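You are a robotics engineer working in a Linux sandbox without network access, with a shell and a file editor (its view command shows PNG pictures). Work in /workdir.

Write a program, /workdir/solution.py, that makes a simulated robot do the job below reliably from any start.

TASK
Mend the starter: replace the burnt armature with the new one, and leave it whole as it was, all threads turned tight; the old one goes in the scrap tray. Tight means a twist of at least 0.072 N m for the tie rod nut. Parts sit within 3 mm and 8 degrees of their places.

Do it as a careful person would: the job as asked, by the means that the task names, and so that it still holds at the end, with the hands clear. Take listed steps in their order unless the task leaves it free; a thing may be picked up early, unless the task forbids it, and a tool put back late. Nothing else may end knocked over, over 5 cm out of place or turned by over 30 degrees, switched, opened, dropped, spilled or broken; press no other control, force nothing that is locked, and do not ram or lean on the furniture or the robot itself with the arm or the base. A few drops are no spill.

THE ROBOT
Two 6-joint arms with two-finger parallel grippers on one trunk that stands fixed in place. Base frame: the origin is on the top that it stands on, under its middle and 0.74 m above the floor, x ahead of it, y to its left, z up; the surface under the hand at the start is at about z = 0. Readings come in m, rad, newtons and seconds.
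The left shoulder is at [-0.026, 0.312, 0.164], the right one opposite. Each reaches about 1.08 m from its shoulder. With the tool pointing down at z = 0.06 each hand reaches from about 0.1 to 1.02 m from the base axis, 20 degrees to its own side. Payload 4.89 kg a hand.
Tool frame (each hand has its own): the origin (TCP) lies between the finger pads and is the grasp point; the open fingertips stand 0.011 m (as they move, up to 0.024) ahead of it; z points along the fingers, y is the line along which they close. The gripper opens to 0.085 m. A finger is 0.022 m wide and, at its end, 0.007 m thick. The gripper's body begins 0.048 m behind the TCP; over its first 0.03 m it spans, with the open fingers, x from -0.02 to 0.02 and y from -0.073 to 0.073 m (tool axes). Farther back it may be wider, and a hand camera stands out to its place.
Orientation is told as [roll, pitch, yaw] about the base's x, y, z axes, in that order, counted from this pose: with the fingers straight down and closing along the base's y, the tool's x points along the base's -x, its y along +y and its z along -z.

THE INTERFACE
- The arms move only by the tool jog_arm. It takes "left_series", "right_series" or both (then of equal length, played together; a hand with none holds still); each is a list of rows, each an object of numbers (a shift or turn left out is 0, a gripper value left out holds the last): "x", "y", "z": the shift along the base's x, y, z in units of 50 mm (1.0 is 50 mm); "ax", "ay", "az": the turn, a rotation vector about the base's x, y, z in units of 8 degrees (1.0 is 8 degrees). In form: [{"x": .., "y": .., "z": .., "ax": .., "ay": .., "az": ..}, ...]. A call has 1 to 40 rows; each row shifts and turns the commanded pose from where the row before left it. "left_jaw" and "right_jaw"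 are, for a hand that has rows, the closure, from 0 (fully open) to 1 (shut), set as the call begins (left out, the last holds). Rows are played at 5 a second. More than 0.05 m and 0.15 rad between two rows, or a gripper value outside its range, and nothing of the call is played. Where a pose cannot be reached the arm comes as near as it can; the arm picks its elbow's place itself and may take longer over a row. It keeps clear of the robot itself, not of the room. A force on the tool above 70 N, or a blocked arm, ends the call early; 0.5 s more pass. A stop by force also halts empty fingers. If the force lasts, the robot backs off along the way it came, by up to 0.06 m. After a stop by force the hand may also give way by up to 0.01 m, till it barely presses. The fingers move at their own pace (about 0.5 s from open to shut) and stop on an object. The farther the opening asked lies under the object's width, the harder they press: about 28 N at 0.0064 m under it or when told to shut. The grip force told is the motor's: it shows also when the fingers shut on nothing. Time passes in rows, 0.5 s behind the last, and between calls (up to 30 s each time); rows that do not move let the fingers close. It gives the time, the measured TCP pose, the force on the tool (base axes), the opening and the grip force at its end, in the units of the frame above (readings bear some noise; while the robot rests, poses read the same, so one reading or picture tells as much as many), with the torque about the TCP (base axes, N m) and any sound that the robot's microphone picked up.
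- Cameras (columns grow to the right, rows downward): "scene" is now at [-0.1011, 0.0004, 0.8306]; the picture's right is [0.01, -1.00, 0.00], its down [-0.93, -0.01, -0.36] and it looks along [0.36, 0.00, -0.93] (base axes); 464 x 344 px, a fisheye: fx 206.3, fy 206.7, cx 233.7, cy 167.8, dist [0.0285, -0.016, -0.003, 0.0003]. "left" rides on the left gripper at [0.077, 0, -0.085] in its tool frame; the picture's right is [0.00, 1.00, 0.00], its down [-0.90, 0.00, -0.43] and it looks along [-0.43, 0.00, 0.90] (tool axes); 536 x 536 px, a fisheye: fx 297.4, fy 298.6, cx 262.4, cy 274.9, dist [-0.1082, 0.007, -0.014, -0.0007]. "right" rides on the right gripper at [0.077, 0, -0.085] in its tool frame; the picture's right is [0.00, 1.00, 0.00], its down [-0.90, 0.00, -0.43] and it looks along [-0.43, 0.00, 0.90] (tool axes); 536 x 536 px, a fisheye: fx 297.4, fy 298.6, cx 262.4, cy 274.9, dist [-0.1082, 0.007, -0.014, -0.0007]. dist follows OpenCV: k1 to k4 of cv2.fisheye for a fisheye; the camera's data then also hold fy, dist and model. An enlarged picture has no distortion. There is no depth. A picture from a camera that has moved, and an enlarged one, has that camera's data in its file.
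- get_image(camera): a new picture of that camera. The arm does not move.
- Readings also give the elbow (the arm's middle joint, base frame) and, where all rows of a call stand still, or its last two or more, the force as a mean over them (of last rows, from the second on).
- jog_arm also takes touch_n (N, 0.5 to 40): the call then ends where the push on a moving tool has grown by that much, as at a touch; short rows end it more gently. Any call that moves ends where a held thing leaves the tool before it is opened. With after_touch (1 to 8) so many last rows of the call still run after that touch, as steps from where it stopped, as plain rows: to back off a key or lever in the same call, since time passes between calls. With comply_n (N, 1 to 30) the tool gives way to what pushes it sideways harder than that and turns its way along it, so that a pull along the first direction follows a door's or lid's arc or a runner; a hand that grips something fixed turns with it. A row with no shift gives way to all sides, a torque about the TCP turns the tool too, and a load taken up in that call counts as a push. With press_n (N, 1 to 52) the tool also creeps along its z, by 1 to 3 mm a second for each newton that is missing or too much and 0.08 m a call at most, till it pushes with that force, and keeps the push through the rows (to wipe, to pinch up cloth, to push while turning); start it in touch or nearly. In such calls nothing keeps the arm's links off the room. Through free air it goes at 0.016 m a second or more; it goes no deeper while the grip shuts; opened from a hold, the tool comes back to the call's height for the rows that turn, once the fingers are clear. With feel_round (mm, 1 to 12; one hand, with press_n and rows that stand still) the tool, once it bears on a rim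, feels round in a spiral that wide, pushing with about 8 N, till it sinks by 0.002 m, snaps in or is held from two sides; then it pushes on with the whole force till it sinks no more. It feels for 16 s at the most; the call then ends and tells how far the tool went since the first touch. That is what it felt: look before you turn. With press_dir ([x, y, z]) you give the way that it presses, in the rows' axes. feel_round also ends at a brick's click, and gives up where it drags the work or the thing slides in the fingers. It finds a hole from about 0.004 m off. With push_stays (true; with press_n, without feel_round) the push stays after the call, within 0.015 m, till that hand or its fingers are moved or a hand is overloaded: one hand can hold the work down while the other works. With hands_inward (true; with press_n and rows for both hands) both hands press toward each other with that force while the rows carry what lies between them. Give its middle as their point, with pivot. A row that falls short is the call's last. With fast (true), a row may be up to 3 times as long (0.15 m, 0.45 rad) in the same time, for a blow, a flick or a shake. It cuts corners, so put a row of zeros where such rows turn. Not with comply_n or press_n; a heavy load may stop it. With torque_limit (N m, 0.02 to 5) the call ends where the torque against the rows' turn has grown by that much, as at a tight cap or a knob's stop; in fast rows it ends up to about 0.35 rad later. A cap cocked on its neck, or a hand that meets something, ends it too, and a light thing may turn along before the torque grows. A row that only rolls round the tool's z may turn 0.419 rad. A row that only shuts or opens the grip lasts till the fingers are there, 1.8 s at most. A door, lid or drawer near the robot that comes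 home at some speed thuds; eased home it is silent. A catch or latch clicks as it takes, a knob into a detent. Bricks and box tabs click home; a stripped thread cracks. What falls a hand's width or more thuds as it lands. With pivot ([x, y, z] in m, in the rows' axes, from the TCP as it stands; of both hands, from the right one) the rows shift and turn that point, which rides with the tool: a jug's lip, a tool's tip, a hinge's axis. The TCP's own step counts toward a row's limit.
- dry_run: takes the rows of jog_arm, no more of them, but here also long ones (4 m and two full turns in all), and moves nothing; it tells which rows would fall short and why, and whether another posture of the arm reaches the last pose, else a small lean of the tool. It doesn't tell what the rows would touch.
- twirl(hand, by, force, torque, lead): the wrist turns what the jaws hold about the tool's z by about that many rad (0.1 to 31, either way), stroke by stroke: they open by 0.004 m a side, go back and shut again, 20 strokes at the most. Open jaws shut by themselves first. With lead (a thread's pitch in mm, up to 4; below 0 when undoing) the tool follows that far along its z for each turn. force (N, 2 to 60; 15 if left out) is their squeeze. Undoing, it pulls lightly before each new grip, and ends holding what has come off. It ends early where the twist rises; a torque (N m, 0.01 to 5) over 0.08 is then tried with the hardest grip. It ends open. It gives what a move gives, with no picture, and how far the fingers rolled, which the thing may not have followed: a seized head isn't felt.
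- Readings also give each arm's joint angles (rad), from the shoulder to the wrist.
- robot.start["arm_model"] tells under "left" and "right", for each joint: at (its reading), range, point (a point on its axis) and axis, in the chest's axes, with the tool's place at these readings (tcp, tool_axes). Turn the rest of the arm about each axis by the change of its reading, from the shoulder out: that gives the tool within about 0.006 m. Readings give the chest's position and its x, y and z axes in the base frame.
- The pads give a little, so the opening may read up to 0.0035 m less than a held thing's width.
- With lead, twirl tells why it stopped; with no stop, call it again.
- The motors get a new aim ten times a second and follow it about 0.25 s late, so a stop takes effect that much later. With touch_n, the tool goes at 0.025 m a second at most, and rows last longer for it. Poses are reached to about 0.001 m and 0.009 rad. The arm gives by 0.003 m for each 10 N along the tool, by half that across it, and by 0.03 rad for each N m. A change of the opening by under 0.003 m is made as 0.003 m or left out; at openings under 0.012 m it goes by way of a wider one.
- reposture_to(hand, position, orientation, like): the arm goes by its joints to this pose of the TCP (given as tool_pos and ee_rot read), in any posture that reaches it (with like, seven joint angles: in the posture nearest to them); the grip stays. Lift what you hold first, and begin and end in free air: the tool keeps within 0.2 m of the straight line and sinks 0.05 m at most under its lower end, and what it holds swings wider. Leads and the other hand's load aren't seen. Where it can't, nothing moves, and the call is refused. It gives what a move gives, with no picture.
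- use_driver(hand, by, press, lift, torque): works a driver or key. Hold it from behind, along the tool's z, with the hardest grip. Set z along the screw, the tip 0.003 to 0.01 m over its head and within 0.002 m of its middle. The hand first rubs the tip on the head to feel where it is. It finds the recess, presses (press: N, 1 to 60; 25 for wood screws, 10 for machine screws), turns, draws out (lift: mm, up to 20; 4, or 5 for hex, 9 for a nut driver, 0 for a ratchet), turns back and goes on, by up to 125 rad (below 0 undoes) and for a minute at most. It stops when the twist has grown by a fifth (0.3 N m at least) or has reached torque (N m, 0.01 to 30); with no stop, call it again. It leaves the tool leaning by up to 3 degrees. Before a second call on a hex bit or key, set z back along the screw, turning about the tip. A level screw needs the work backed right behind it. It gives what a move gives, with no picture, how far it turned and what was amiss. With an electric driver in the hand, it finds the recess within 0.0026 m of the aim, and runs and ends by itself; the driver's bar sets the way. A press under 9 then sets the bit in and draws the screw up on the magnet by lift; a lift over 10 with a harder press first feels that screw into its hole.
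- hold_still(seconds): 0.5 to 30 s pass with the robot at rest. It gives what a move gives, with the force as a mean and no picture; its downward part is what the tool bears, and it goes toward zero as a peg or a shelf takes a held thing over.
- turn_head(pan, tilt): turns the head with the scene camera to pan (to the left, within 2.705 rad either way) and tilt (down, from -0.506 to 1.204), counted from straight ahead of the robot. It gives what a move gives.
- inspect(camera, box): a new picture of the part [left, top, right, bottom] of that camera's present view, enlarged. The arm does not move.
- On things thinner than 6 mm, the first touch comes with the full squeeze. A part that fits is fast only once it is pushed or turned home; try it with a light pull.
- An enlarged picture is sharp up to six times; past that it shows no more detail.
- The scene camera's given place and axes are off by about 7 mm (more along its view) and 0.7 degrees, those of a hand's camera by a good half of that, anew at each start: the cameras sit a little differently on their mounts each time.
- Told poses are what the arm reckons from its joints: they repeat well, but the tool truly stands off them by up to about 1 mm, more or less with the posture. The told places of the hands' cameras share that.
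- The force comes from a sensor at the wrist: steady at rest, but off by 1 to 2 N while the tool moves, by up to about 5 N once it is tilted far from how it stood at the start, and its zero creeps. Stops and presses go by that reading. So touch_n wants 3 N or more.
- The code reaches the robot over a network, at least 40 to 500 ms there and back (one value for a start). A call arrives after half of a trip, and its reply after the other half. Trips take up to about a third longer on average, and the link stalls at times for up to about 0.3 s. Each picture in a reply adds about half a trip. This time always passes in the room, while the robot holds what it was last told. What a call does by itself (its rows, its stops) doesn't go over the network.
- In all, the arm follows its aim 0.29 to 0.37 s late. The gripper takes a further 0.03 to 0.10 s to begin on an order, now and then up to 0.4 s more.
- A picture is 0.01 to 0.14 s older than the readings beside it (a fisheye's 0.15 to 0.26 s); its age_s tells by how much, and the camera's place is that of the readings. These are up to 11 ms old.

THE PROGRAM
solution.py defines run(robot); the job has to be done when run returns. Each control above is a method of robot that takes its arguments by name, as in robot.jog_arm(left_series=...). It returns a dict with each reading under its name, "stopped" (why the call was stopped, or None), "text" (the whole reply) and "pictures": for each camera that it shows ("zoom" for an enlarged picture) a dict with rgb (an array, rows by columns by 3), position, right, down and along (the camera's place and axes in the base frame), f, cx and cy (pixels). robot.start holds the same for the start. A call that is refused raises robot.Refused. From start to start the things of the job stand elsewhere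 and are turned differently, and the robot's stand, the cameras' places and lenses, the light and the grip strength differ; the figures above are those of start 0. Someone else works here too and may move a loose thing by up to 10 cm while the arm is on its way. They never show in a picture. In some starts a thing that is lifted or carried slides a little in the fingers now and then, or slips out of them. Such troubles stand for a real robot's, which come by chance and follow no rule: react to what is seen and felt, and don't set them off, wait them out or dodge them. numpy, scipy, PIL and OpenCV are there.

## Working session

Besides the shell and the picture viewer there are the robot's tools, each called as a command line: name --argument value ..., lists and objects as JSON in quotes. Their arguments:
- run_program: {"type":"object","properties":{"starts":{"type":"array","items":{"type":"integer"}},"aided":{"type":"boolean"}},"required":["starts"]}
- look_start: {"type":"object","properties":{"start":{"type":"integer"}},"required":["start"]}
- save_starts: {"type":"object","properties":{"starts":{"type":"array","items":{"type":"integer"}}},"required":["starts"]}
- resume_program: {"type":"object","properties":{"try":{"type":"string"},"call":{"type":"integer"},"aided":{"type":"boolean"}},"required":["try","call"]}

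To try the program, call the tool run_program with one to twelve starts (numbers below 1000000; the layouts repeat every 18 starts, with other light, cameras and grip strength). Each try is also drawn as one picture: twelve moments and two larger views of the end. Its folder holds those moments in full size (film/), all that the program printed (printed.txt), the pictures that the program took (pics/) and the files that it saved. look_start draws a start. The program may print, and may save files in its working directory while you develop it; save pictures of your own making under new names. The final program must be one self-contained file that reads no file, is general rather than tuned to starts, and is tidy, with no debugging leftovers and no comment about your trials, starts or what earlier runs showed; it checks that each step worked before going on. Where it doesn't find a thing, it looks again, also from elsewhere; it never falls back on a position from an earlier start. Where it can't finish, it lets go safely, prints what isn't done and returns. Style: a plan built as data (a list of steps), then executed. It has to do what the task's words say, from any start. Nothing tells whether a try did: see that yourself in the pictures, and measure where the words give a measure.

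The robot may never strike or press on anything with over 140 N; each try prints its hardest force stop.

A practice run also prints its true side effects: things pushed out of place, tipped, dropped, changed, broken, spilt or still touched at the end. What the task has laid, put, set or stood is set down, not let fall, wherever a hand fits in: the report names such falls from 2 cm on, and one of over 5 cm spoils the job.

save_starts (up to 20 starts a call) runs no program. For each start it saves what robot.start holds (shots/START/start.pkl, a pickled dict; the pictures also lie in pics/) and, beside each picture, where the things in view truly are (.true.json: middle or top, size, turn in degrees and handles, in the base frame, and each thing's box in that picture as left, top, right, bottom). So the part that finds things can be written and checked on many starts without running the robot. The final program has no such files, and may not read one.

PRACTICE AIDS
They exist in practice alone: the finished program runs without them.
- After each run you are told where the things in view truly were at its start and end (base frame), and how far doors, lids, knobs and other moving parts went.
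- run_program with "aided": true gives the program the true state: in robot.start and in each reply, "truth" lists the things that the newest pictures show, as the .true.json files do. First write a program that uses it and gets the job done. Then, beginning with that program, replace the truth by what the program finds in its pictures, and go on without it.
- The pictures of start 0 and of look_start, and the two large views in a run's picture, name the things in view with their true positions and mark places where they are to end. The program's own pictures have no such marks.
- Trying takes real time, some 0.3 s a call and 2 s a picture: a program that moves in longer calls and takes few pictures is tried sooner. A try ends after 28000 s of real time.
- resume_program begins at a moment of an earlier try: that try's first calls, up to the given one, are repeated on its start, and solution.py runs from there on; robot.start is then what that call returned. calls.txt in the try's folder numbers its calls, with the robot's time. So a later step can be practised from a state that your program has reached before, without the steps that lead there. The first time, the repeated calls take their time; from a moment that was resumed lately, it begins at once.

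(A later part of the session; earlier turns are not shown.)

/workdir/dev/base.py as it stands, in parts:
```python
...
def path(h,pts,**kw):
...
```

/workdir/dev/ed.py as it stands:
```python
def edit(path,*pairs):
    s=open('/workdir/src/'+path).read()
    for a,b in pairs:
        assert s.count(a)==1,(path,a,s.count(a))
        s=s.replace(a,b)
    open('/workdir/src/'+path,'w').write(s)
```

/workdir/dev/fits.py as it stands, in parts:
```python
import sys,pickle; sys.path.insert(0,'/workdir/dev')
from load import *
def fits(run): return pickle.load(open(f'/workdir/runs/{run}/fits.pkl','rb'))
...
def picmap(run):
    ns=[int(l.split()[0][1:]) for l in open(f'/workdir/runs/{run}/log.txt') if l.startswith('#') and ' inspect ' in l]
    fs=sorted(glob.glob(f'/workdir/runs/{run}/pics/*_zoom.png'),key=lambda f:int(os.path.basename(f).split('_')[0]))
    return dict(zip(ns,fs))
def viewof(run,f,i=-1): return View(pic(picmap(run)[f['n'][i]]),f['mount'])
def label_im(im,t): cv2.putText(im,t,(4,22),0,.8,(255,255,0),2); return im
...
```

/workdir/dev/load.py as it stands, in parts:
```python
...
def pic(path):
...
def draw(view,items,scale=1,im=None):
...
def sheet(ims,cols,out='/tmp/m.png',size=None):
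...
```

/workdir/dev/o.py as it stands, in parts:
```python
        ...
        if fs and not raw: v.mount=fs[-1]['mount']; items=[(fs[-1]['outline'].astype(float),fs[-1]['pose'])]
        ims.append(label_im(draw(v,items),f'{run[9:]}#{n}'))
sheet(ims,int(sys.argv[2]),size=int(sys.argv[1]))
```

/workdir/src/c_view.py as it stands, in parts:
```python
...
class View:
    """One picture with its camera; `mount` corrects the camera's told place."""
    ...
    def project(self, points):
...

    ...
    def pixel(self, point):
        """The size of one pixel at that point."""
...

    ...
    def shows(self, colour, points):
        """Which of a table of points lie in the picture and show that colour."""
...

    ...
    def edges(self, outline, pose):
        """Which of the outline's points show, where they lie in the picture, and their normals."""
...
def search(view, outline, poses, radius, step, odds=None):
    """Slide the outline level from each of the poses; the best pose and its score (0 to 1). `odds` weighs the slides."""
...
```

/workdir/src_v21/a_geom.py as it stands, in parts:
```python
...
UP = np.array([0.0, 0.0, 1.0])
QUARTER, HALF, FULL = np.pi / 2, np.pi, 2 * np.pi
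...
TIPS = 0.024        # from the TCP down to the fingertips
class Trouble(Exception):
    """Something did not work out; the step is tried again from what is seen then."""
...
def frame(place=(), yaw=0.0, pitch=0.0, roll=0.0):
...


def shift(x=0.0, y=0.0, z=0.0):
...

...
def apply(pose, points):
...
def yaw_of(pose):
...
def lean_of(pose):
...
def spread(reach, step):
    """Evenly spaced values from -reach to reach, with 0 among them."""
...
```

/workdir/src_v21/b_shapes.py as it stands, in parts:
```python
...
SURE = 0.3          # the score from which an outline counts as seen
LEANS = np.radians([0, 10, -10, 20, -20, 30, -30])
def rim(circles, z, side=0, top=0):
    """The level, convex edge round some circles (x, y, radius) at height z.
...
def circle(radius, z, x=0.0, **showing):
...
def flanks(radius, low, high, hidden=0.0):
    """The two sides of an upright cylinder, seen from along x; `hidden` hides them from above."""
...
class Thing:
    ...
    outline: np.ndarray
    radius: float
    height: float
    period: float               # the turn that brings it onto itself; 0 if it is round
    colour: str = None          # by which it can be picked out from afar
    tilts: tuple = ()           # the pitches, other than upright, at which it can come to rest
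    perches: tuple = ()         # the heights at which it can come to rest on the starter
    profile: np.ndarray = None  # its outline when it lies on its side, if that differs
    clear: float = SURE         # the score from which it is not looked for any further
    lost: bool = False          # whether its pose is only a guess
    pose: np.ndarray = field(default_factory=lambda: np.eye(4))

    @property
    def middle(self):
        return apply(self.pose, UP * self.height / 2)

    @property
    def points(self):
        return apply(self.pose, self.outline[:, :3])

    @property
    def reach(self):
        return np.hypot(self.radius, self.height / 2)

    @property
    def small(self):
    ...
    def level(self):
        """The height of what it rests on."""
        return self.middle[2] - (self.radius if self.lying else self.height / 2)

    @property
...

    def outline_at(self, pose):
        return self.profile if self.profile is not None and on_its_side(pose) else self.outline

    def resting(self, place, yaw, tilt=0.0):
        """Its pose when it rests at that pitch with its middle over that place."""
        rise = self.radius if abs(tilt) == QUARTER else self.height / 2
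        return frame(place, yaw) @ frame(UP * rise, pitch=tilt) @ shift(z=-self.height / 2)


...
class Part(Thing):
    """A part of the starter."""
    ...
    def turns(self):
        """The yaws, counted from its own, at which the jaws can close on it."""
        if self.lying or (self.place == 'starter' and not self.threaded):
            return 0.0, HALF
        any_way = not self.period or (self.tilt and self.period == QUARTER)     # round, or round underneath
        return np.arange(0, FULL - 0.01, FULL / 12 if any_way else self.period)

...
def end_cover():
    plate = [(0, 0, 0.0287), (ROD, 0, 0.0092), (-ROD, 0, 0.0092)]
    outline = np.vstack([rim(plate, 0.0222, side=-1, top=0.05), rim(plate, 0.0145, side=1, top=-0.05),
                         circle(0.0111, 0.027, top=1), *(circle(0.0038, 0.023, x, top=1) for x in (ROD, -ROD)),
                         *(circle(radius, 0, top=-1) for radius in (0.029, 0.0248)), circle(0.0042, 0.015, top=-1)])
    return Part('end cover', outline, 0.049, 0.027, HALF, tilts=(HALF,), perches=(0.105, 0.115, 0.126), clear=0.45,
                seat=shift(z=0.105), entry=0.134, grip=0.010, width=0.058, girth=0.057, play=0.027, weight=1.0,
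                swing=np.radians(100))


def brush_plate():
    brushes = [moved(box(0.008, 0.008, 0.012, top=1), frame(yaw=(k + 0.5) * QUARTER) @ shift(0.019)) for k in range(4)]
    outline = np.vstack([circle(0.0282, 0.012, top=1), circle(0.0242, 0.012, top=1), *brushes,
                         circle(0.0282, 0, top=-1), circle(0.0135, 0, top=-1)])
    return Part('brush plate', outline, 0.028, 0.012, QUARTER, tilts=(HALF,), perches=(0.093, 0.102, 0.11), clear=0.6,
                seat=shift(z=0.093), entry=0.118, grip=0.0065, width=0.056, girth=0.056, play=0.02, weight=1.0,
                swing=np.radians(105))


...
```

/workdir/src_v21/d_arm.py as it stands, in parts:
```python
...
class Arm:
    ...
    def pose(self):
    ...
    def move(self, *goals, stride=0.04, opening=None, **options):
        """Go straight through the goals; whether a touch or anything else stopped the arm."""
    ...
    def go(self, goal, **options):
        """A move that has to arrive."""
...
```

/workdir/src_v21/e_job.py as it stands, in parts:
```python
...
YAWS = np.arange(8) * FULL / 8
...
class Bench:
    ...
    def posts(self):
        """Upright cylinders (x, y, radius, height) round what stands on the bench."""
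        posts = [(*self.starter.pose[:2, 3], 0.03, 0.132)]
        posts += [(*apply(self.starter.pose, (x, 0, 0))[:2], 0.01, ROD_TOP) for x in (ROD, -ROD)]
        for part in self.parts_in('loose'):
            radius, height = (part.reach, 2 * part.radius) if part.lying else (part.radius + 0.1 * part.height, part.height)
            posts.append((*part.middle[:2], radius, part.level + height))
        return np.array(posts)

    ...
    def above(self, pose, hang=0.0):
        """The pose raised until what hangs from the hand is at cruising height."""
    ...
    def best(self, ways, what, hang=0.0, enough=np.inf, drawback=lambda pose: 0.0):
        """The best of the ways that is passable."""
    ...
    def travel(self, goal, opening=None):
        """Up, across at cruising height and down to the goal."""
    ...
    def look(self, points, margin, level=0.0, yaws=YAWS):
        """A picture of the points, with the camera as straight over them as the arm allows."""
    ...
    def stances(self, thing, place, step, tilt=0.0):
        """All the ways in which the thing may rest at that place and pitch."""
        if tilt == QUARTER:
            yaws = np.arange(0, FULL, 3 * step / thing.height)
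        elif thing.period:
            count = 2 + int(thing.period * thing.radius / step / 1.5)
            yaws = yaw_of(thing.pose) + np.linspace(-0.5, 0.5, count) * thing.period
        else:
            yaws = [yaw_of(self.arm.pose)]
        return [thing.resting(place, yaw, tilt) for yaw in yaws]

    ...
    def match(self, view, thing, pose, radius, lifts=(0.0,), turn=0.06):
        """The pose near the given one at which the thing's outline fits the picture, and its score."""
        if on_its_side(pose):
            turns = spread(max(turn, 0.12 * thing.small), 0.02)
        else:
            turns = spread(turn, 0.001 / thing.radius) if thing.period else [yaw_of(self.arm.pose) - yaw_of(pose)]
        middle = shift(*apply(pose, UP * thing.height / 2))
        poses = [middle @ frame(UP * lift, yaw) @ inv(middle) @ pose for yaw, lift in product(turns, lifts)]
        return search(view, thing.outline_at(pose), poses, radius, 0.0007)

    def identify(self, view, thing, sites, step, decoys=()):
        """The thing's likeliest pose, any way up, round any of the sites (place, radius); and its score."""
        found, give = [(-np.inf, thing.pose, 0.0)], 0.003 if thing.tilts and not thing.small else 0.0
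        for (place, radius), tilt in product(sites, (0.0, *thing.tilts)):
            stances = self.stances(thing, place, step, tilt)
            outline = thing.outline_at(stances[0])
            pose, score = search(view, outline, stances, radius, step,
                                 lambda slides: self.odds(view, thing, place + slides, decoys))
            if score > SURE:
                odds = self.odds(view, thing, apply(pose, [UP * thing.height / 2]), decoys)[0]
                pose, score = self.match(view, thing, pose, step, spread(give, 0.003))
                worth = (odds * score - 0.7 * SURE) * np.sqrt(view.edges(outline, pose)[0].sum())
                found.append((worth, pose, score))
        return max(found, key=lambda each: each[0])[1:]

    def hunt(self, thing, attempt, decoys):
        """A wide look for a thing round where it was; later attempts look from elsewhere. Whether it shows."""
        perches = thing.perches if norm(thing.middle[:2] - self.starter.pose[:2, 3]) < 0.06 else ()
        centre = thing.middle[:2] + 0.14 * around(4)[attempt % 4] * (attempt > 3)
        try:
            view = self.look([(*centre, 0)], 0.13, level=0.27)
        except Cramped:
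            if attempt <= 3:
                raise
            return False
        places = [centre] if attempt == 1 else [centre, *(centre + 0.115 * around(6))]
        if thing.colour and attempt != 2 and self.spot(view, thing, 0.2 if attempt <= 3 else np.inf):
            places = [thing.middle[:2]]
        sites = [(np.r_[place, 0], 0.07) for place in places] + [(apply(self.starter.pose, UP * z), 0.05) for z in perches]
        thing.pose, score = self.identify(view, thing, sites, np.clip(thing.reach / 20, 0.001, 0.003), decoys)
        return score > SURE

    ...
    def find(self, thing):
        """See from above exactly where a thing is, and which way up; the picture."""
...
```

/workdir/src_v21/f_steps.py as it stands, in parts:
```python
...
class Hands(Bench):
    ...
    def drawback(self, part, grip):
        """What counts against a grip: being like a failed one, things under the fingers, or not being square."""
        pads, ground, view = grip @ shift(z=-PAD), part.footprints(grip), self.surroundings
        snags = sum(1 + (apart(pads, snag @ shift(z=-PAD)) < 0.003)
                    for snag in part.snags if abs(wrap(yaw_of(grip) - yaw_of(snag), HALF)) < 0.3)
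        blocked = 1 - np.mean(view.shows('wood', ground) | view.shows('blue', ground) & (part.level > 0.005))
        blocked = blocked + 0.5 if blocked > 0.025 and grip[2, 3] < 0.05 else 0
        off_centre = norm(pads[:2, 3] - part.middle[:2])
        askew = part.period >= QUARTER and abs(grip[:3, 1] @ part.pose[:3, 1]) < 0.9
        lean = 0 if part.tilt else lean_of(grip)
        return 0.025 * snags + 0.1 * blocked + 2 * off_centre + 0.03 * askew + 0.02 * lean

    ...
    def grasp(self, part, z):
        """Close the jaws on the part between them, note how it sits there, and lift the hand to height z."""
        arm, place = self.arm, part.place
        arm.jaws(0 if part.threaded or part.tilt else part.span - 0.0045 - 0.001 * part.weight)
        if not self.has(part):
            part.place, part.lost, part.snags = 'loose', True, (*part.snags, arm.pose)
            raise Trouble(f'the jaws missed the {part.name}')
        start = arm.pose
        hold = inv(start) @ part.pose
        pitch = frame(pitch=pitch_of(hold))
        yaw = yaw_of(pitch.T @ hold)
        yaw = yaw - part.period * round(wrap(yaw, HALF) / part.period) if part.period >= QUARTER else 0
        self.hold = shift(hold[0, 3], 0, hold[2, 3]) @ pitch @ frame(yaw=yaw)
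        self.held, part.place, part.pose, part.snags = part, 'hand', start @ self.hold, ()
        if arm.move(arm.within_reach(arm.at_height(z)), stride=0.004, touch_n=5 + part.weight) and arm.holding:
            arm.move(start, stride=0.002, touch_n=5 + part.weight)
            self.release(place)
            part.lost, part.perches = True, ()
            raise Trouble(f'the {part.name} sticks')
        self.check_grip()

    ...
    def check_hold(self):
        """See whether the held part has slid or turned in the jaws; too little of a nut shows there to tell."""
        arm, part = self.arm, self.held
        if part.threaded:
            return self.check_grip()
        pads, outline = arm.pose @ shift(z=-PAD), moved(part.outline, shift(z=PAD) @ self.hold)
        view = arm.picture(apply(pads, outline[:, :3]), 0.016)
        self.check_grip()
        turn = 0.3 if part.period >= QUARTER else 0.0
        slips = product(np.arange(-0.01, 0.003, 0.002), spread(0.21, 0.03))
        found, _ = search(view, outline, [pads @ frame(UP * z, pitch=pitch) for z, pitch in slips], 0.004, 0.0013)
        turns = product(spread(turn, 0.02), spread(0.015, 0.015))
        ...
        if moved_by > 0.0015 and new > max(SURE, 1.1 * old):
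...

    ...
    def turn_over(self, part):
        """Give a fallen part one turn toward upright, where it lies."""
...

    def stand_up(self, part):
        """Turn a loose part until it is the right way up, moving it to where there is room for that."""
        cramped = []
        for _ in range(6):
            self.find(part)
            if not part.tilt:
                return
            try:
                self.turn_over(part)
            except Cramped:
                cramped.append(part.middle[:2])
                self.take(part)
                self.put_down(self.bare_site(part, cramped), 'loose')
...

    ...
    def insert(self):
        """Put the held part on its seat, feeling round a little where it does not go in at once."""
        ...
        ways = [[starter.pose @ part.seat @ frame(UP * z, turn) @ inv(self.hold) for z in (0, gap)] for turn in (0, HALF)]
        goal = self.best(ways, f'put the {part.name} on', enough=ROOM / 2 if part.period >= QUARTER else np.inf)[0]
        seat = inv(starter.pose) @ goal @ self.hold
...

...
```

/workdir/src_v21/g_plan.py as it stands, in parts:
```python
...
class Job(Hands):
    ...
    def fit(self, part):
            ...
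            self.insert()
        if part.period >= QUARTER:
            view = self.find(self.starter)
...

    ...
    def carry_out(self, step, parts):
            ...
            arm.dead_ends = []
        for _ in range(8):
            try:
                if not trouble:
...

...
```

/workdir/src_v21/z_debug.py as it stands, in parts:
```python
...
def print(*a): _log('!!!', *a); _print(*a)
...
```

```bash
cd /workdir; python3 - <<'E'
import sys; sys.path.insert(0,'/workdir/dev')
from ed import edit
edit('b_shapes.py',
('''    clear: float = SURE ''','''    waist: float = np.inf       # how high its axis is then, if that is less than its radius
    clear: float = SURE '''),
('''    @property
    def tilt(self):''','''    @property
    def flat(self):
        return self.height < self.radius

    @property
    def tilt(self):'''),
('''        return self.middle[2] - (self.radius if self.lying else self.height / 2)
''','''        return self.middle[2] - self.rise(self.tilt)
'''),
('''    def outline_at(self, pose):''','''    def rise(self, tilt):
        """How high its middle is when it rests at that pitch."""
        return min(self.radius, self.waist) if abs(tilt) == QUARTER else self.height / 2

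    def round_at(self, tilt):
        """Whether it is the same all round at that pitch; the brush plate is so from underneath."""
        return not self.period or (abs(tilt) == HALF and self.period == QUARTER)

    def outline_at(self, pose):'''),
('''        rise = self.radius if abs(tilt) == QUARTER else self.height / 2
        return frame(place, yaw) @ frame(UP * rise, pitch=tilt)''','''        return frame(place, yaw) @ frame(UP * self.rise(tilt), pitch=tilt)'''),
('''        any_way = not self.period or (self.tilt and self.period == QUARTER)     # round, or round underneath
        return np.arange(0, FULL - 0.01, FULL / 12 if any_way else self.period)''',
'''        return np.arange(0, FULL - 0.01, FULL / 16 if self.round_at(self.tilt) else self.period)'''),
('''    return Part('end cover', outline, 0.049, 0.027, HALF, tilts=(HALF,), perches=(0.105, 0.115, 0.126), clear=0.45,
                seat=shift(z=0.105), entry=0.134, grip=0.010, width=0.058, girth=0.057, play=0.027, weight=1.0,
                swing=np.radians(100))''',
'''    across = [(y, x, radius) for x, y, radius in plate]      # on its edge it has its ears to the sides
    profile = np.vstack([circle(0.029, 0, side=1, top=-0.3), flanks(0.029, 0.001, 0.014),
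                         rim(across, 0.0145, side=1, top=-0.3), rim(across, 0.0222, side=1, top=0.3),
                         circle(0.0111, 0.027, side=1, top=0.3)])
    return Part('end cover', outline, 0.049, 0.027, HALF, tilts=(QUARTER, HALF), perches=(0.105, 0.115, 0.126),
                profile=profile, waist=0.029, clear=0.45, seat=shift(z=0.105), entry=0.134, grip=0.010, width=0.058,
                girth=0.057, play=0.027, weight=1.0, swing=np.radians(100))'''),
('''    return Part('brush plate', outline, 0.028, 0.012, QUARTER, tilts=(HALF,), perches=(0.093, 0.102, 0.11), clear=0.6,
                seat=shift(z=0.093), entry=0.118, grip=0.0065, width=0.056, girth=0.056, play=0.02, weight=1.0,
                swing=np.radians(105))''',
'''    profile = np.vstack([circle(0.0282, 0.012, side=1, top=0.3), circle(0.0282, 0.0045, side=1, top=-0.3),
                         circle(0.025, 0, side=1, top=-0.3), flanks(0.0282, 0.005, 0.012)])
    return Part('brush plate', outline, 0.028, 0.012, QUARTER, tilts=(QUARTER, HALF), perches=(0.093, 0.102, 0.11),
                profile=profile, clear=0.6, seat=shift(z=0.093), entry=0.118, grip=0.0065, width=0.056, girth=0.056,
                play=0.02, weight=1.0, swing=np.radians(105))'''))
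edit('e_job.py',
('''            radius, height = (part.reach, 2 * part.radius) if part.lying else (part.radius + 0.1 * part.height, part.height)
            posts.append((*part.middle[:2], radius, part.level + height))''',
'''            radius = part.reach if part.lying else part.radius + 0.1 * part.height
            posts.append((*part.middle[:2], radius, part.level + 2 * part.rise(part.tilt)))'''),
('''            yaws = np.arange(0, FULL, 3 * step / thing.height)
        elif thing.period:
            count = 2 + int(thing.period * thing.radius / step / 1.5)
            yaws = yaw_of(thing.pose) + np.linspace(-0.5, 0.5, count) * thing.period
        else:
            yaws = [yaw_of(self.arm.pose)]
''','''            yaws = np.arange(0, FULL, 1.5 * step / max(thing.height / 2, thing.radius))
        elif thing.round_at(tilt):
            yaws = [yaw_of(self.arm.pose)]
        else:
            count = 2 + int(thing.period * thing.radius / step / 1.5)
            yaws = yaw_of(thing.pose) + np.linspace(-0.5, 0.5, count) * thing.period
'''),
('''        else:
            turns = spread(turn, 0.001 / thing.radius) if thing.period else [yaw_of(self.arm.pose) - yaw_of(pose)]
''','''        elif thing.round_at(HALF * (pose[2, 2] < 0)):
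            turns = [yaw_of(self.arm.pose) - yaw_of(pose)]
        else:
            turns = spread(turn, 0.001 / thing.radius)
'''),
('np.clip(thing.reach / 20, 0.001, 0.003)','np.clip(thing.reach / 15, 0.001, 0.003)'))
edit('f_steps.py',
('askew = part.period >= QUARTER and abs','askew = part.flat and not part.round_at(part.tilt) and abs'),
('/ part.period) if part.period >= QUARTER else 0','/ part.period) if part.flat else 0'),
('turn = 0.3 if part.period >= QUARTER else 0.0','turn = 0.3 if part.flat and not part.tilt else 0.0'),
('ROOM / 2 if part.period >= QUARTER else','ROOM / 2 if part.flat else'),
('''    def stand_up(self, part):
        """Turn a loose part until it is the right way up, moving it to where there is room for that."""
        cramped = []
        for _ in range(6):
            self.find(part)
            if not part.tilt:
                return
            try:
                self.turn_over(part)
            except Cramped:
                cramped.append(part.middle[:2])
''','''    def topple(self, part):
        """Tip over a flat part that stands on its edge; onto its underside, unless things are in the way there."""
        view, foot = self.look([part.middle], 0.08), frame((*part.middle[:2], part.level), yaw_of(part.pose))
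        bed = np.array([[(-0.045 + x, y, 0) for x in spread(0.02, 0.004)] for y in spread(part.radius, 0.004)])
        behind, before = (view.shows('wood', apply(foot, side * bed)).mean() for side in (1, -1))
        foot = foot @ frame(yaw=HALF * (before > behind + 0.25))
        top = 2 * part.rise(QUARTER) - 0.012
        start, end = self.best([[foot @ frame((x, 0, top), yaw, lean) @ shift(z=TIPS) for x in (0.036, -0.016)]
                                for yaw, lean in product(YAWS[::2], LEANS)], f'tip the {part.name} over')
        self.travel(self.above(start), opening=0.002)
        part.lost = True
        if self.arm.move(start, stride=0.004, touch_n=4):
            raise Trouble(f'the fingers met something beside the {part.name}')
        self.arm.move(end, stride=0.002, touch_n=5)
        self.arm.go(self.above(self.arm.pose), stride=0.01)
        part.pose = part.resting(apply(foot, bed.mean((0, 1)))[:2], yaw_of(foot) + QUARTER)

    def settle(self, part):
        """Find a loose part, and do not leave it standing on its edge."""
        for _ in range(3):
            self.find(part)
            if not (part.flat and part.lying):
                return
            self.topple(part)
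        raise Trouble(f'the {part.name} stays on its edge')

    def stand_up(self, part):
        """Turn a loose part until it is the right way up, moving it to where there is room for that."""
        cramped = []
        for _ in range(6):
            self.settle(part)
            if not part.tilt:
                return
            try:
                self.turn_over(part)
                cramped = []
            except Cramped:
                if cramped:
                    raise
                cramped = [part.middle[:2]]
'''))
edit('g_plan.py',
('''            self.find(part)
            if part.threaded and apart''','''            self.settle(part)
            if part.threaded and apart'''),
('if part.period >= QUARTER:','if part.flat:'),
('''        for _ in range(8):
            try:''','''        for _ in range(12):
            try:'''))
E
cat > /tmp/edge.py <<'E'
import sys,time; sys.path.insert(0,'/workdir/dev')
from fits import *
class A: pose=np.eye(4)
class B(Bench):
    def __init__(s): s.arm=A
    def odds(s,view,thing,places,decoys): return np.ones(len(places))
b=B(); ims=[]
for run,ns,part,c in (('027_start70',(243,262),brush_plate(),(.225,-.351)),('026_start5',(436,447,455,463,471,475,483,487),end_cover(),(.35,-.156))):
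    F=fits(run); mount=[f for f in F if f['n'][-1]==ns[0]][0]['mount']
    for n in ns:
        v=View(pic(picmap(run)[n]),mount); t=time.process_time(); step=np.clip(part.reach/15,.001,.003)
        p0,s0=search(v,part.profile,b.stances(part,c,step,QUARTER),.07,step)
        t1=time.process_time()-t
        p,s=b.identify(v,part,[(np.r_[c,0],.07)],step)
        print(run,n,'coarse %.2f cpu %.1f'%(s0,t1),'fine %.2f'%s,1e3*replace(part,pose=p).middle,np.degrees([yaw_of(p),lean_of(p)]).round())
        im=draw(v,[(part.outline_at(p),p)],3); u=(v.project(np.r_[c,.03])*3).astype(int); r=int(.06/v.pixel(np.r_[c,.03])*3)
        im=cv2.copyMakeBorder(im,900,900,900,900,0)[900+u[1]-r:900+u[1]+r,900+u[0]-r:900+u[0]+r]
        if im.size: ims.append(label_im(cv2.resize(im,(380,380)),f'{run[9:]}#{n}'))
sheet(ims,4)
E
python3 /tmp/edge.py
```

```text
027_start70 243 coarse 0.60 cpu 0.5 fine 0.62 [ 225. -351.   31.] [-104.   90.]
027_start70 262 coarse 0.63 cpu 0.5 fine 0.62 [ 226.4 -351.    31. ] [-103.   90.]
026_start5 436 coarse 0.59 cpu 0.2 fine 0.38 [345.4 -91.4  26. ] [92. 90.]
026_start5 447 coarse 0.61 cpu 0.2 fine 0.39 [343.3 -91.4  26. ] [89. 90.]
026_start5 455 coarse 0.59 cpu 0.2 fine 0.36 [356.7 -91.6  26. ] [91. 90.]
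026_start5 463 coarse 0.36 cpu 0.3 fine 0.25 [ 387.4 -139.4   26. ] [ 1. 90.]
026_start5 471 coarse 0.80 cpu 0.1 fine 0.56 [ 355.1 -154.6   10.5] [ 29. 180.]
026_start5 475 coarse 0.68 cpu 0.1 fine 0.59 [ 347.7 -151.6   26. ] [143.  90.]
026_start5 483 coarse 0.00 cpu 0.1 fine 0.00 [ 0.   0.  13.5] [-0.  0.]
026_start5 487 coarse 0.68 cpu 0.1 fine 0.63 [ 348.6 -144.2   16.5] [58.  0.]
```

View /tmp/m.png

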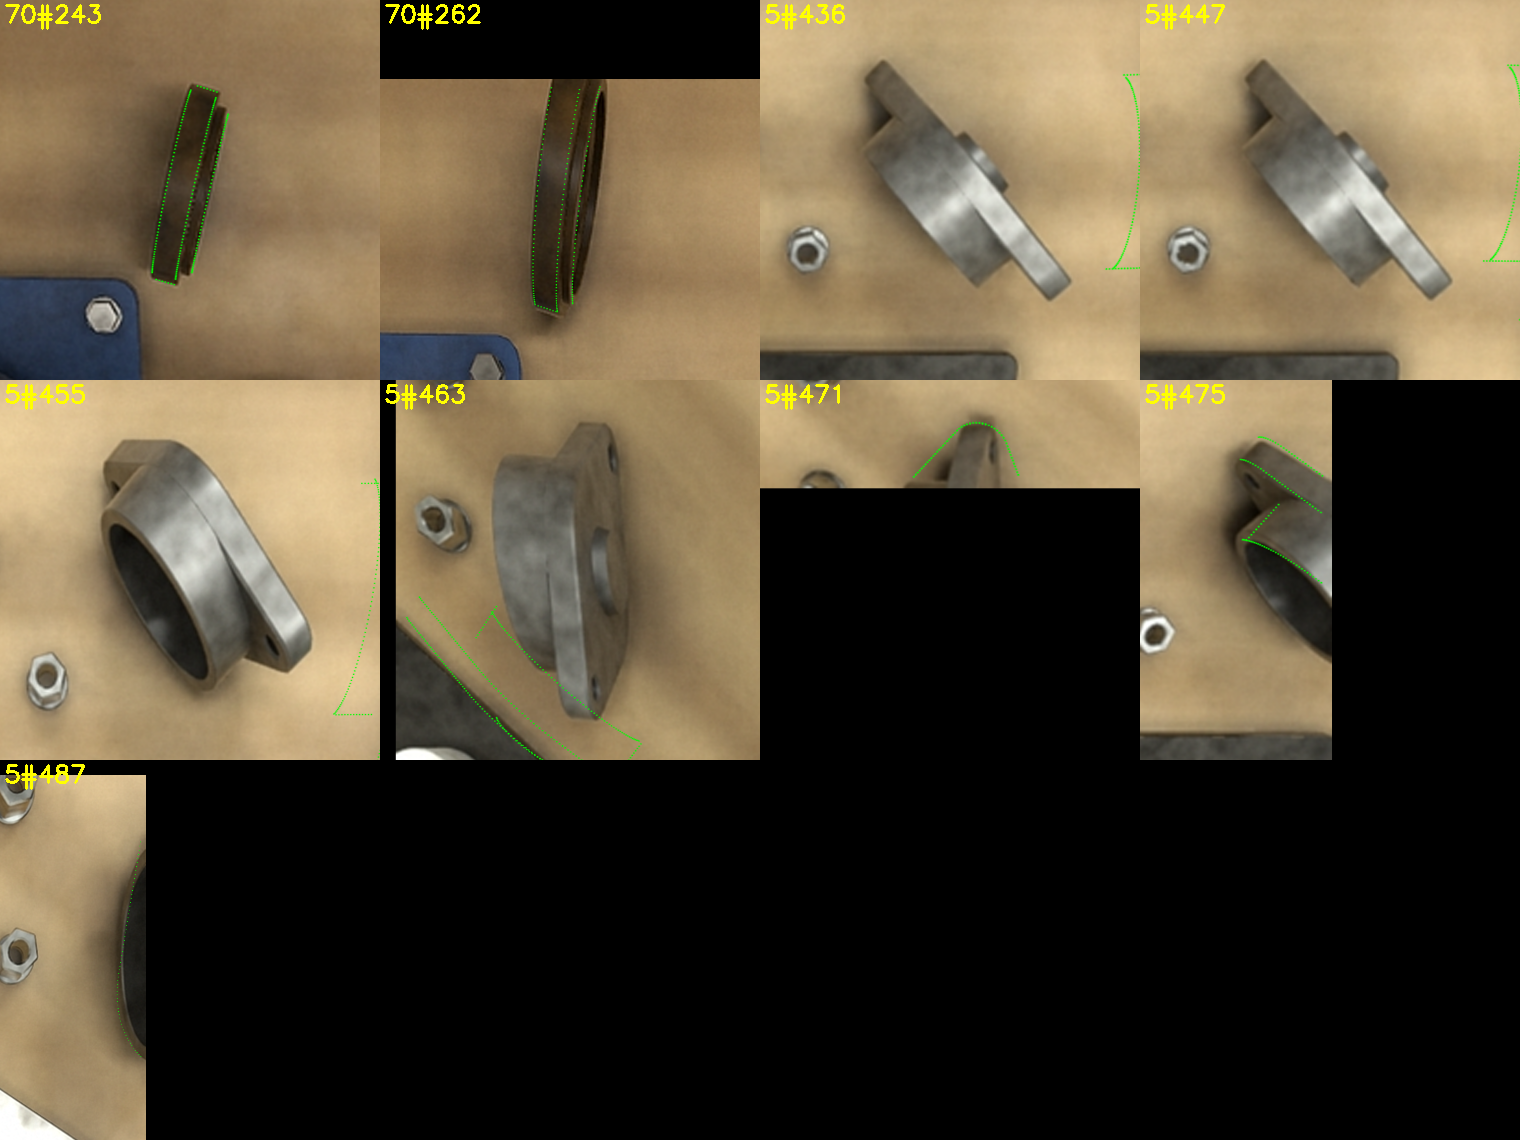

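```bash
cd /workdir; python3 - <<'E'
import sys; sys.path.insert(0,'/workdir/dev')
from ed import edit
edit('b_shapes.py',
('''    across = [(y, x, radius) for x, y, radius in plate]      # on its edge it has its ears to the sides
    profile = np.vstack([circle(0.029, 0, side=1, top=-0.3), flanks(0.029, 0.001, 0.014),
                         rim(across, 0.0145, side=1, top=-0.3), rim(across, 0.0222, side=1, top=0.3),
                         circle(0.0111, 0.027, side=1, top=0.3)])
''','''    # On its edge it has its ears to the sides, one higher than the other; the short flanks tell it from a straight rim.
    profile = np.vstack([circle(0.029, 0, side=1, top=-0.3), circle(0.0287, 0.0222, side=1, top=0.3),
                         circle(0.0111, 0.027, side=1, top=0.3),
                         *[flanks(0.029, 0.001, 0.014), flanks(0.0111, 0.023, 0.027)] * 3])
'''),
('circle(0.025, 0, side=1, top=-0.3), flanks(0.0282, 0.005, 0.012)])','circle(0.025, 0, side=1, top=-0.3), *[flanks(0.0282, 0.005, 0.012), flanks(0.025, 0.001, 0.004)] * 4])'))
E
python3 /tmp/edge.py
cat > /tmp/fp.py <<'E'
import sys,time,re,random; sys.path.insert(0,'/workdir/dev')
from fits import *
class A: pose=np.eye(4)
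class B(Bench):
    def __init__(s): s.arm=A
    def odds(s,view,thing,places,decoys): return np.ones(len(places))
b=B(); random.seed(1); L=[]
for run in sorted(os.listdir('runs')):
    if run[:3] in('022','025','027') and run!='027_start70':
        ns=[int(l.split()[0][1:]) for l in open(f'runs/{run}/log.txt') if ' inspect ' in l and ('<hunt' in l or '<bare_site' in l)]
        L+=[(run,n) for n in random.sample(ns,min(1,len(ns)))]
for part in brush_plate(),end_cover():
    R=[]; step=np.clip(part.reach/15,.001,.003)
    for run,n in L:
        v=View(pic(picmap(run)[n])); c=v.camera; c=(c[:3,3]-c[:3,2]*c[2,3]/c[2,2])[:2]
        p,s0=search(v,part.profile,b.stances(part,c,step,QUARTER),.1,step)
        if v.edges(part.profile,p)[0].sum()<150: continue
        p,s=b.match(v,part,p,step,spread(.003,.003)); R.append((s,s0,run,n,v,p))
    R.sort(key=lambda r:-r[0]); print(part.name,len(R),[(round(r[0],2),round(r[1],2)) for r in R[:12]])
    ims=(ims if part.name[0]=='e' else [])+[label_im(draw(v,[(part.profile,p)]),'%s %.2f'%(run[9:],s)) for s,s0,run,n,v,p in R[:4]]
sheet(ims,4,'/tmp/f.png',size=380)
E
time python3 /tmp/fp.py
```

```text
027_start70 243 coarse 0.60 cpu 0.7 fine 0.67 [ 225. -351.   31.] [-104.   90.]
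027_start70 262 coarse 0.55 cpu 0.6 fine 0.62 [ 226.4 -351.    31. ] [-105.   90.]
026_start5 436 coarse 0.46 cpu 0.2 fine 0.66 [ 350.  -154.6   26. ] [133.  90.]
026_start5 447 coarse 0.47 cpu 0.2 fine 0.66 [ 350.  -154.4   26. ] [133.  90.]
026_start5 455 coarse 0.50 cpu 0.3 fine 0.47 [ 347.9 -156.    26. ] [134.  90.]
026_start5 463 coarse 0.45 cpu 0.3 fine 0.42 [ 349.3 -155.3   29. ] [132.  90.]
026_start5 471 coarse 0.00 cpu 0.1 fine 0.56 [ 355.1 -154.6   10.5] [ 29. 180.]
026_start5 475 coarse 0.71 cpu 0.2 fine 0.62 [ 351.6 -158.8   32. ] [130.  90.]
026_start5 483 coarse 0.00 cpu 0.1 fine 0.00 [ 0.   0.  13.5] [-0.  0.]
026_start5 487 coarse 0.79 cpu 0.1 fine 0.63 [ 348.6 -144.2   16.5] [58.  0.]
brush plate 0 []
end cover 0 []Traceback (most recent call last):
  File "/tmp/fp.py", line 21, in <module>
    sheet(ims,4,'/tmp/f.png',size=380)
    ~~~~~^^^^^^^^^^^^^^^^^^^^^^^^^^^^^
  File "/workdir/dev/load.py", line 16, in sheet
    h=max(i.shape[0] for i in ims); w=max(i.shape[1] for i in ims)
ValueError: max() iterable argument is empty

real	0m5.769s
user	0m5.066s
sys	0m0.597s
```

```bash
cd /workdir; sed -i 's/        if v.edges(part.profile,p)\[0\].sum()<150: continue/        if os.environ.get("V"): print(run,n,c,s0,p[:3,3],v.edges(part.profile,p)[0].sum())\n        if v.edges(part.profile,p)[0].sum()<150: continue/' /tmp/fp.py; V=1 python3 /tmp/fp.py 2>&1 | head -8; python3 - <<'E'
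import sys; sys.path.insert(0,'/workdir/dev')
from fits import *
import json
f=picmap('027_start70')[243]; print(json.load(open(f[:-4]+'.json')))
E
```

```text
022_start36 166 [ 0.31 -0.27] 0.0 [ 0.3  -0.27  0.03] 0
022_start40 236 [ 0.28 -0.41] 0.0 [ 0.28 -0.41  0.03] 0
022_start41 45 [ 0.46 -0.27] 0.0 [ 0.45 -0.27  0.03] 0
022_start44 635 [ 0.39 -0.33] 0.0 [ 0.38 -0.33  0.03] 0
022_start45 44 [ 0.32 -0.29] 0.0 [ 0.31 -0.29  0.03] 0
022_start47 302 [ 0.29 -0.27] 0.0 [ 0.29 -0.27  0.03] 0
022_start52 458 [ 0.41 -0.32] 0.0 [ 0.41 -0.32  0.03] 0
022_start53 200 [ 0.26 -0.17] 0.0 [ 0.25 -0.17  0.03] 0
{'position': [0.2218, -0.3337, 0.3533], 'right': [-0.0038, 1.0, 0.0022], 'down': [0.9018, 0.0024, 0.4322], 'along': [0.4322, 0.0036, -0.9018], 'f': 443.7, 'cx': 267.5, 'cy': 575.8, 'age_s': 0.167}
```

```bash
cd /workdir; sed -i 's|c=v.camera; c=(c\[:3,3\]-c\[:3,2\]\*c\[2,3\]/c\[2,2\])\[:2\]|c=v.camera; P=v.picture; r=c[:3,:3]@[(268-P["cx"])/P["f"],(268-P["cy"])/P["f"],1]; c=(c[:3,3]-r*c[2,3]/r[2])[:2]|' /tmp/fp.py; time python3 /tmp/fp.py
```

```text
brush plate 29 [(0.45, 0.53), (0.39, 0.46), (0.34, 0.43), (0.34, 0.43), (0.34, 0.47), (0.32, 0.41), (0.31, 0.4), (0.31, 0.49), (0.3, 0.46), (0.29, 0.43), (0.29, 0.44), (0.28, 0.39)]
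end cover 29 [(0.47, 0.47), (0.4, 0.46), (0.35, 0.47), (0.33, 0.42), (0.33, 0.41), (0.32, 0.38), (0.32, 0.34), (0.32, 0.42), (0.31, 0.33), (0.31, 0.42), (0.3, 0.36), (0.29, 0.4)]
real	0m59.703s
user	0m57.845s
sys	0m0.757s
```

View /tmp/f.png

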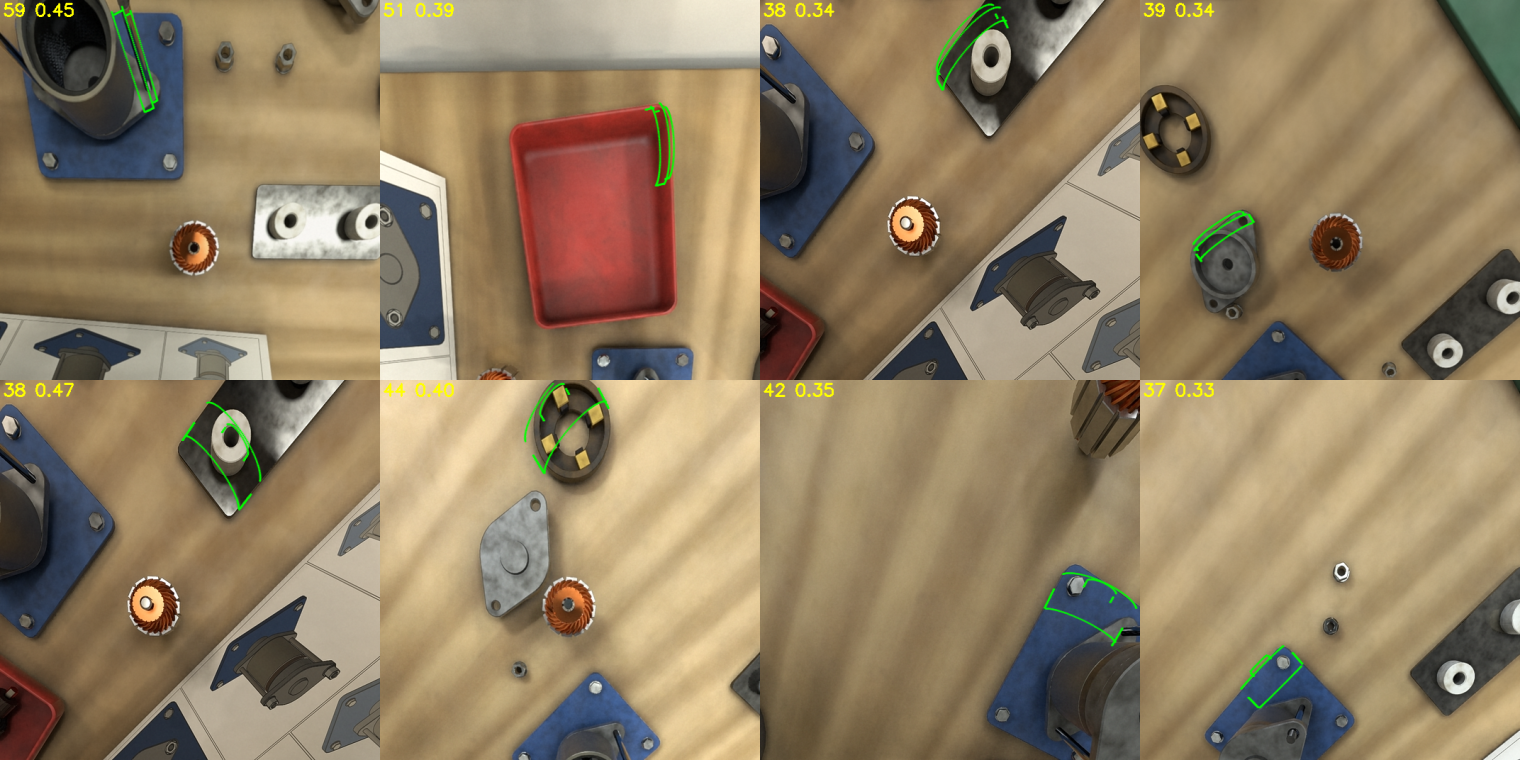

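```bash
cd /workdir; python3 - <<'E'
import sys; sys.path.insert(0,'/workdir/dev')
from ed import edit
edit('e_job.py',
('''                found.append((worth, pose, score))
''','''                if score > 1.5 * SURE or not (thing.flat and tilt == QUARTER):      # much looks like a thin edge
                    found.append((worth, pose, score))
'''))
E
cat > /tmp/hs.py <<'E'
import sys,time,re; sys.path.insert(0,'/workdir/dev')
from fits import *
class A: pose=np.eye(4)
class B(Bench):
    def __init__(s): s.arm=A
    def odds(s,view,thing,places,decoys): return np.ones(len(places))
b=B(); P={'brush plate':brush_plate(),'end cover':end_cover()}; rng=np.random.default_rng(0); k=int(sys.argv[1])
runs=[r for r in sorted(os.listdir('runs')) if r[:3] in('022','023','024','025','026','027') and r!='027_start70' and os.path.exists(f'runs/{r}/fits.pkl')][k::2]
for run in runs:
    ns=[int(l.split()[0][1:]) for l in open(f'runs/{run}/log.txt') if ' inspect ' in l and '<hunt' in l]
    F=fits(run); cnt=0
    for n in ns:
        fs=[f for f in F if f['n'][-1]==n and f['name'] in P and f['by']=='match']
        if not fs: continue
        f=max(fs,key=lambda f:f['score'])
        if f['score']<.45 or cnt>2: continue
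        cnt+=1; part=replace(P[f['name']],pose=f['pose']); v=viewof(run,f); t=time.process_time()
        site=np.r_[part.middle[:2]+rng.uniform(-.03,.03,2),0 if part.level<.03 else part.level]
        p,s=b.identify(v,replace(part,pose=frame(yaw=rng.uniform(0,6))),[(site,.07)],np.clip(part.reach/15,.001,.003))
        q=replace(part,pose=p); d=norm((q.middle-part.middle)[:2])
        print(run,n,part.name,'old %.2f l%.0f z%.0f new %.2f l%.0f d%.1f cpu %.1f'%(f['score'],np.degrees(part.tilt),1e3*part.level,s,np.degrees(q.tilt),1e3*d,time.process_time()-t),'<<<' if d>.004 or abs(abs(q.tilt)-abs(part.tilt))>.1 else '',flush=True)
E
(python3 /tmp/hs.py 0 > /tmp/h0 & python3 /tmp/hs.py 1 > /tmp/h1; wait); cat /tmp/h0 /tmp/h1
```

```text
022_start52 214 brush plate old 0.84 l0 z96 new 0.84 l0 d0.3 cpu 1.1 
022_start52 240 brush plate old 0.82 l0 z96 new 0.83 l0 d0.6 cpu 1.3 
022_start52 267 brush plate old 0.80 l180 z3 new 0.79 l180 d0.1 cpu 1.1 
025_start37 351 brush plate old 0.81 l0 z3 new 0.82 l0 d0.6 cpu 1.2 
025_start39 210 end cover old 0.74 l180 z-3 new 0.74 l180 d0.4 cpu 1.0 
025_start39 355 brush plate old 0.83 l0 z3 new 0.81 l0 d0.4 cpu 1.1 
025_start39 435 end cover old 0.73 l0 z-3 new 0.72 l0 d0.0 cpu 1.1 
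026_start0 305 brush plate old 0.77 l180 z3 new 0.79 l180 d0.3 cpu 1.1 
026_start0 470 brush plate old 0.82 l0 z3 new 0.81 l0 d0.0 cpu 1.0 
026_start0 518 end cover old 0.69 l180 z-3 new 0.64 l180 d0.3 cpu 1.1 
026_start13 340 brush plate old 0.78 l180 z3 new 0.77 l180 d0.3 cpu 0.9 
026_start13 458 brush plate old 0.80 l0 z3 new 0.79 l0 d0.3 cpu 1.1 
026_start5 217 end cover old 0.70 l180 z-3 new 0.64 l180 d0.8 cpu 1.0 
026_start5 260 brush plate old 0.77 l0 z3 new 0.76 l0 d0.3 cpu 1.1 
026_start5 361 brush plate old 0.75 l0 z3 new 0.75 l0 d0.5 cpu 1.1 
027_start59 385 brush plate old 0.74 l0 z3 new 0.76 l0 d0.2 cpu 1.0 
027_start71 378 brush plate old 0.81 l0 z3 new 0.80 l0 d0.6 cpu 1.1 
027_start71 411 brush plate old 0.67 l180 z90 new 0.63 l0 d0.5 cpu 1.3 <<<
027_start71 419 brush plate old 0.58 l180 z-3 new 0.65 l180 d7.3 cpu 1.0 <<<
022_start53 227 brush plate old 0.74 l0 z3 new 0.74 l0 d0.7 cpu 1.0 
025_start46 340 brush plate old 0.68 l0 z3 new 0.69 l0 d0.5 cpu 1.1 
025_start46 376 brush plate old 0.69 l0 z3 new 0.69 l0 d0.4 cpu 1.1 
025_start46 412 brush plate old 0.76 l0 z96 new 0.75 l0 d0.2 cpu 1.2 
026_start12 224 end cover old 0.75 l180 z-3 new 0.74 l180 d0.3 cpu 1.0 
026_start12 389 brush plate old 0.75 l0 z3 new 0.74 l0 d0.3 cpu 1.1 
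026_start12 496 end cover old 0.64 l180 z3 new 0.71 l180 d1.5 cpu 1.0 
026_start3 304 brush plate old 0.76 l180 z-0 new 0.74 l180 d0.8 cpu 1.1 
026_start3 455 brush plate old 0.71 l180 z3 new 0.71 l180 d0.1 cpu 1.0 
026_start3 568 brush plate old 0.74 l0 z3 new 0.74 l0 d0.6 cpu 1.1 
026_start7 227 end cover old 0.72 l180 z-3 new 0.70 l180 d0.0 cpu 0.8 
026_start7 262 brush plate old 0.66 l0 z90 new 0.65 l0 d0.4 cpu 1.2 
026_start7 270 brush plate old 0.80 l0 z0 new 0.82 l0 d0.6 cpu 1.2 
027_start65 229 brush plate old 0.81 l180 z3 new 0.80 l180 d0.3 cpu 1.1 
027_start65 402 brush plate old 0.82 l180 z3 new 0.81 l180 d0.2 cpu 1.1 
027_start65 501 brush plate old 0.83 l180 z3 new 0.83 l180 d0.2 cpu 1.0 
027_start76 182 end cover old 0.81 l0 z102 new 0.83 l0 d0.6 cpu 1.3 
```

```bash
cd /workdir; grep -n -E "===|!!!|HOLD|release|TRUE.*brush|refine brush" runs/027_start71/log.txt | sed -n '/fit .*brush/,$p' | cut -c1-165 | awk '!/TRUE/ || NR%4==0' | head -60
```

```text
404:=== STEP fit ['brush plate']
409:   refine brush plate [263.8 -70.9 0.0 y127.3 l0.0]  
419:   refine brush plate [263.9 -71.0 0.0 y127.3 l0.0]  
425:!!! fit: the brush plate is no longer there
448:   refine brush plate [224.9 -12.8 3.0 y125.0 l0.0]  
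458:   refine brush plate [224.8 -12.4 3.0 y125.0 l0.0]  
464:   refine brush plate [224.7 -12.2 0.0 y125.1 l0.0]  
471:!!! fit: the left arm was stopped: stopped in row 8 (left hand): the held thing left the tool; the commanded pose is now the measured one
506:   refine brush plate [254.5 -234.9 90.0 y77.4 l0.0]  
551:   refine brush plate [253.5 -234.6 7.0 y74.2 l0.0]  
596:   refine brush plate [255.0 -235.3 22.0 y107.9 l180.0]  
638:   refine brush plate [260.0 -242.2 130.0 y102.2 l180.0]  
685:   refine brush plate [176.8 -142.1 22.0 y14.9 l180.0]  
726:   refine brush plate [294.9 -234.9 15.0 y52.9 l180.0]  
767:   refine brush plate [252.7 -235.8 99.0 y70.1 l0.0]  
772:   refine brush plate [252.6 -234.1 22.0 y99.8 l180.0]  
803:   refine brush plate [255.4 -235.2 90.0 y167.8 l0.0]  
848:   refine brush plate [254.8 -235.2 22.0 y82.9 l180.0]  
894:   refine brush plate [252.3 -235.4 13.0 y141.9 l0.0]  
933:   refine brush plate [211.5 -233.6 9.0 y64.9 l180.0]  
980:   refine brush plate [175.9 -140.5 15.0 y84.3 l180.0]  
1021:   refine brush plate [289.5 -231.9 3.0 y93.0 l0.0]  
1062:   refine brush plate [253.9 -241.3 117.0 y95.8 l180.0]  
1067:   refine brush plate [252.7 -235.0 22.0 y72.6 l180.0]  
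1098:   refine brush plate [254.7 -234.6 90.0 y18.0 l0.0]  
1143:   refine brush plate [254.6 -233.3 19.0 y103.1 l180.0]  
1189:   refine brush plate [254.7 -235.8 19.0 y58.6 l180.0]  
1232:   refine brush plate [261.0 -242.2 127.0 y84.1 l180.0]  
1279:   refine brush plate [176.7 -141.4 22.0 y112.2 l180.0]  
1320:   refine brush plate [295.5 -234.2 15.0 y48.7 l180.0]  
1361:   refine brush plate [253.4 -235.6 99.0 y70.5 l0.0]  
1366:   refine brush plate [253.0 -232.6 19.0 y92.8 l180.0]  
1397:   refine brush plate [254.6 -235.4 90.0 y168.5 l0.0]  
1442:   refine brush plate [254.9 -236.4 18.0 y63.5 l180.0]  
1487:   refine brush plate [255.6 -232.8 18.0 y167.7 l180.0]  
1488:!!! fit: the left arm has no room to take the brush plate
1513:   refine brush plate [256.9 -235.9 18.0 y157.5 l180.0]  
1544:   refine brush plate [253.2 -235.2 13.0 y82.0 l0.0]  
1589:   refine brush plate [255.0 -233.2 16.0 y154.6 l180.0]  
1635:   refine brush plate [255.3 -234.1 12.0 y178.5 l180.0]  
1676:   refine brush plate [263.5 -242.0 132.0 y131.4 l180.0]  
1722:   refine brush plate [254.3 -234.5 96.0 y163.8 l0.0]  
1763:   refine brush plate [293.1 -226.5 3.0 y-158.2 l0.0]  
1806:   refine brush plate [254.0 -237.1 99.0 y113.1 l0.0]  
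1811:   refine brush plate [257.1 -235.6 16.0 y162.9 l180.0]  
1842:   refine brush plate [256.9 -235.4 10.0 y134.2 l0.0]  
1887:   refine brush plate [254.8 -238.7 16.0 y85.8 l0.0]  
1933:   refine brush plate [254.9 -230.5 25.0 y158.9 l180.0]  
1973:   refine brush plate [261.8 -242.3 130.0 y138.7 l180.0]  
2020:   refine brush plate [254.2 -234.7 96.0 y-168.6 l0.0]  
2065:   refine brush plate [253.5 -235.2 96.0 y163.9 l0.0]  
2108:   refine brush plate [253.4 -232.1 108.0 y170.4 l180.0]  
2113:   refine brush plate [256.3 -234.5 16.0 y154.5 l180.0]  
2144:   refine brush plate [256.0 -235.6 13.0 y136.9 l0.0]  
2189:   refine brush plate [255.2 -239.2 13.0 y-176.8 l0.0]  
2235:   refine brush plate [254.8 -232.4 7.0 y-174.7 l0.0]  
2275:   refine brush plate [262.6 -241.4 124.0 y129.2 l180.0]  
2322:   refine brush plate [178.7 -140.2 19.0 y166.8 l180.0]  
2367:   refine brush plate [255.9 -235.3 9.0 y-131.5 l0.0]  
2410:   refine brush plate [253.5 -231.9 111.0 y167.7 l180.0]  
```

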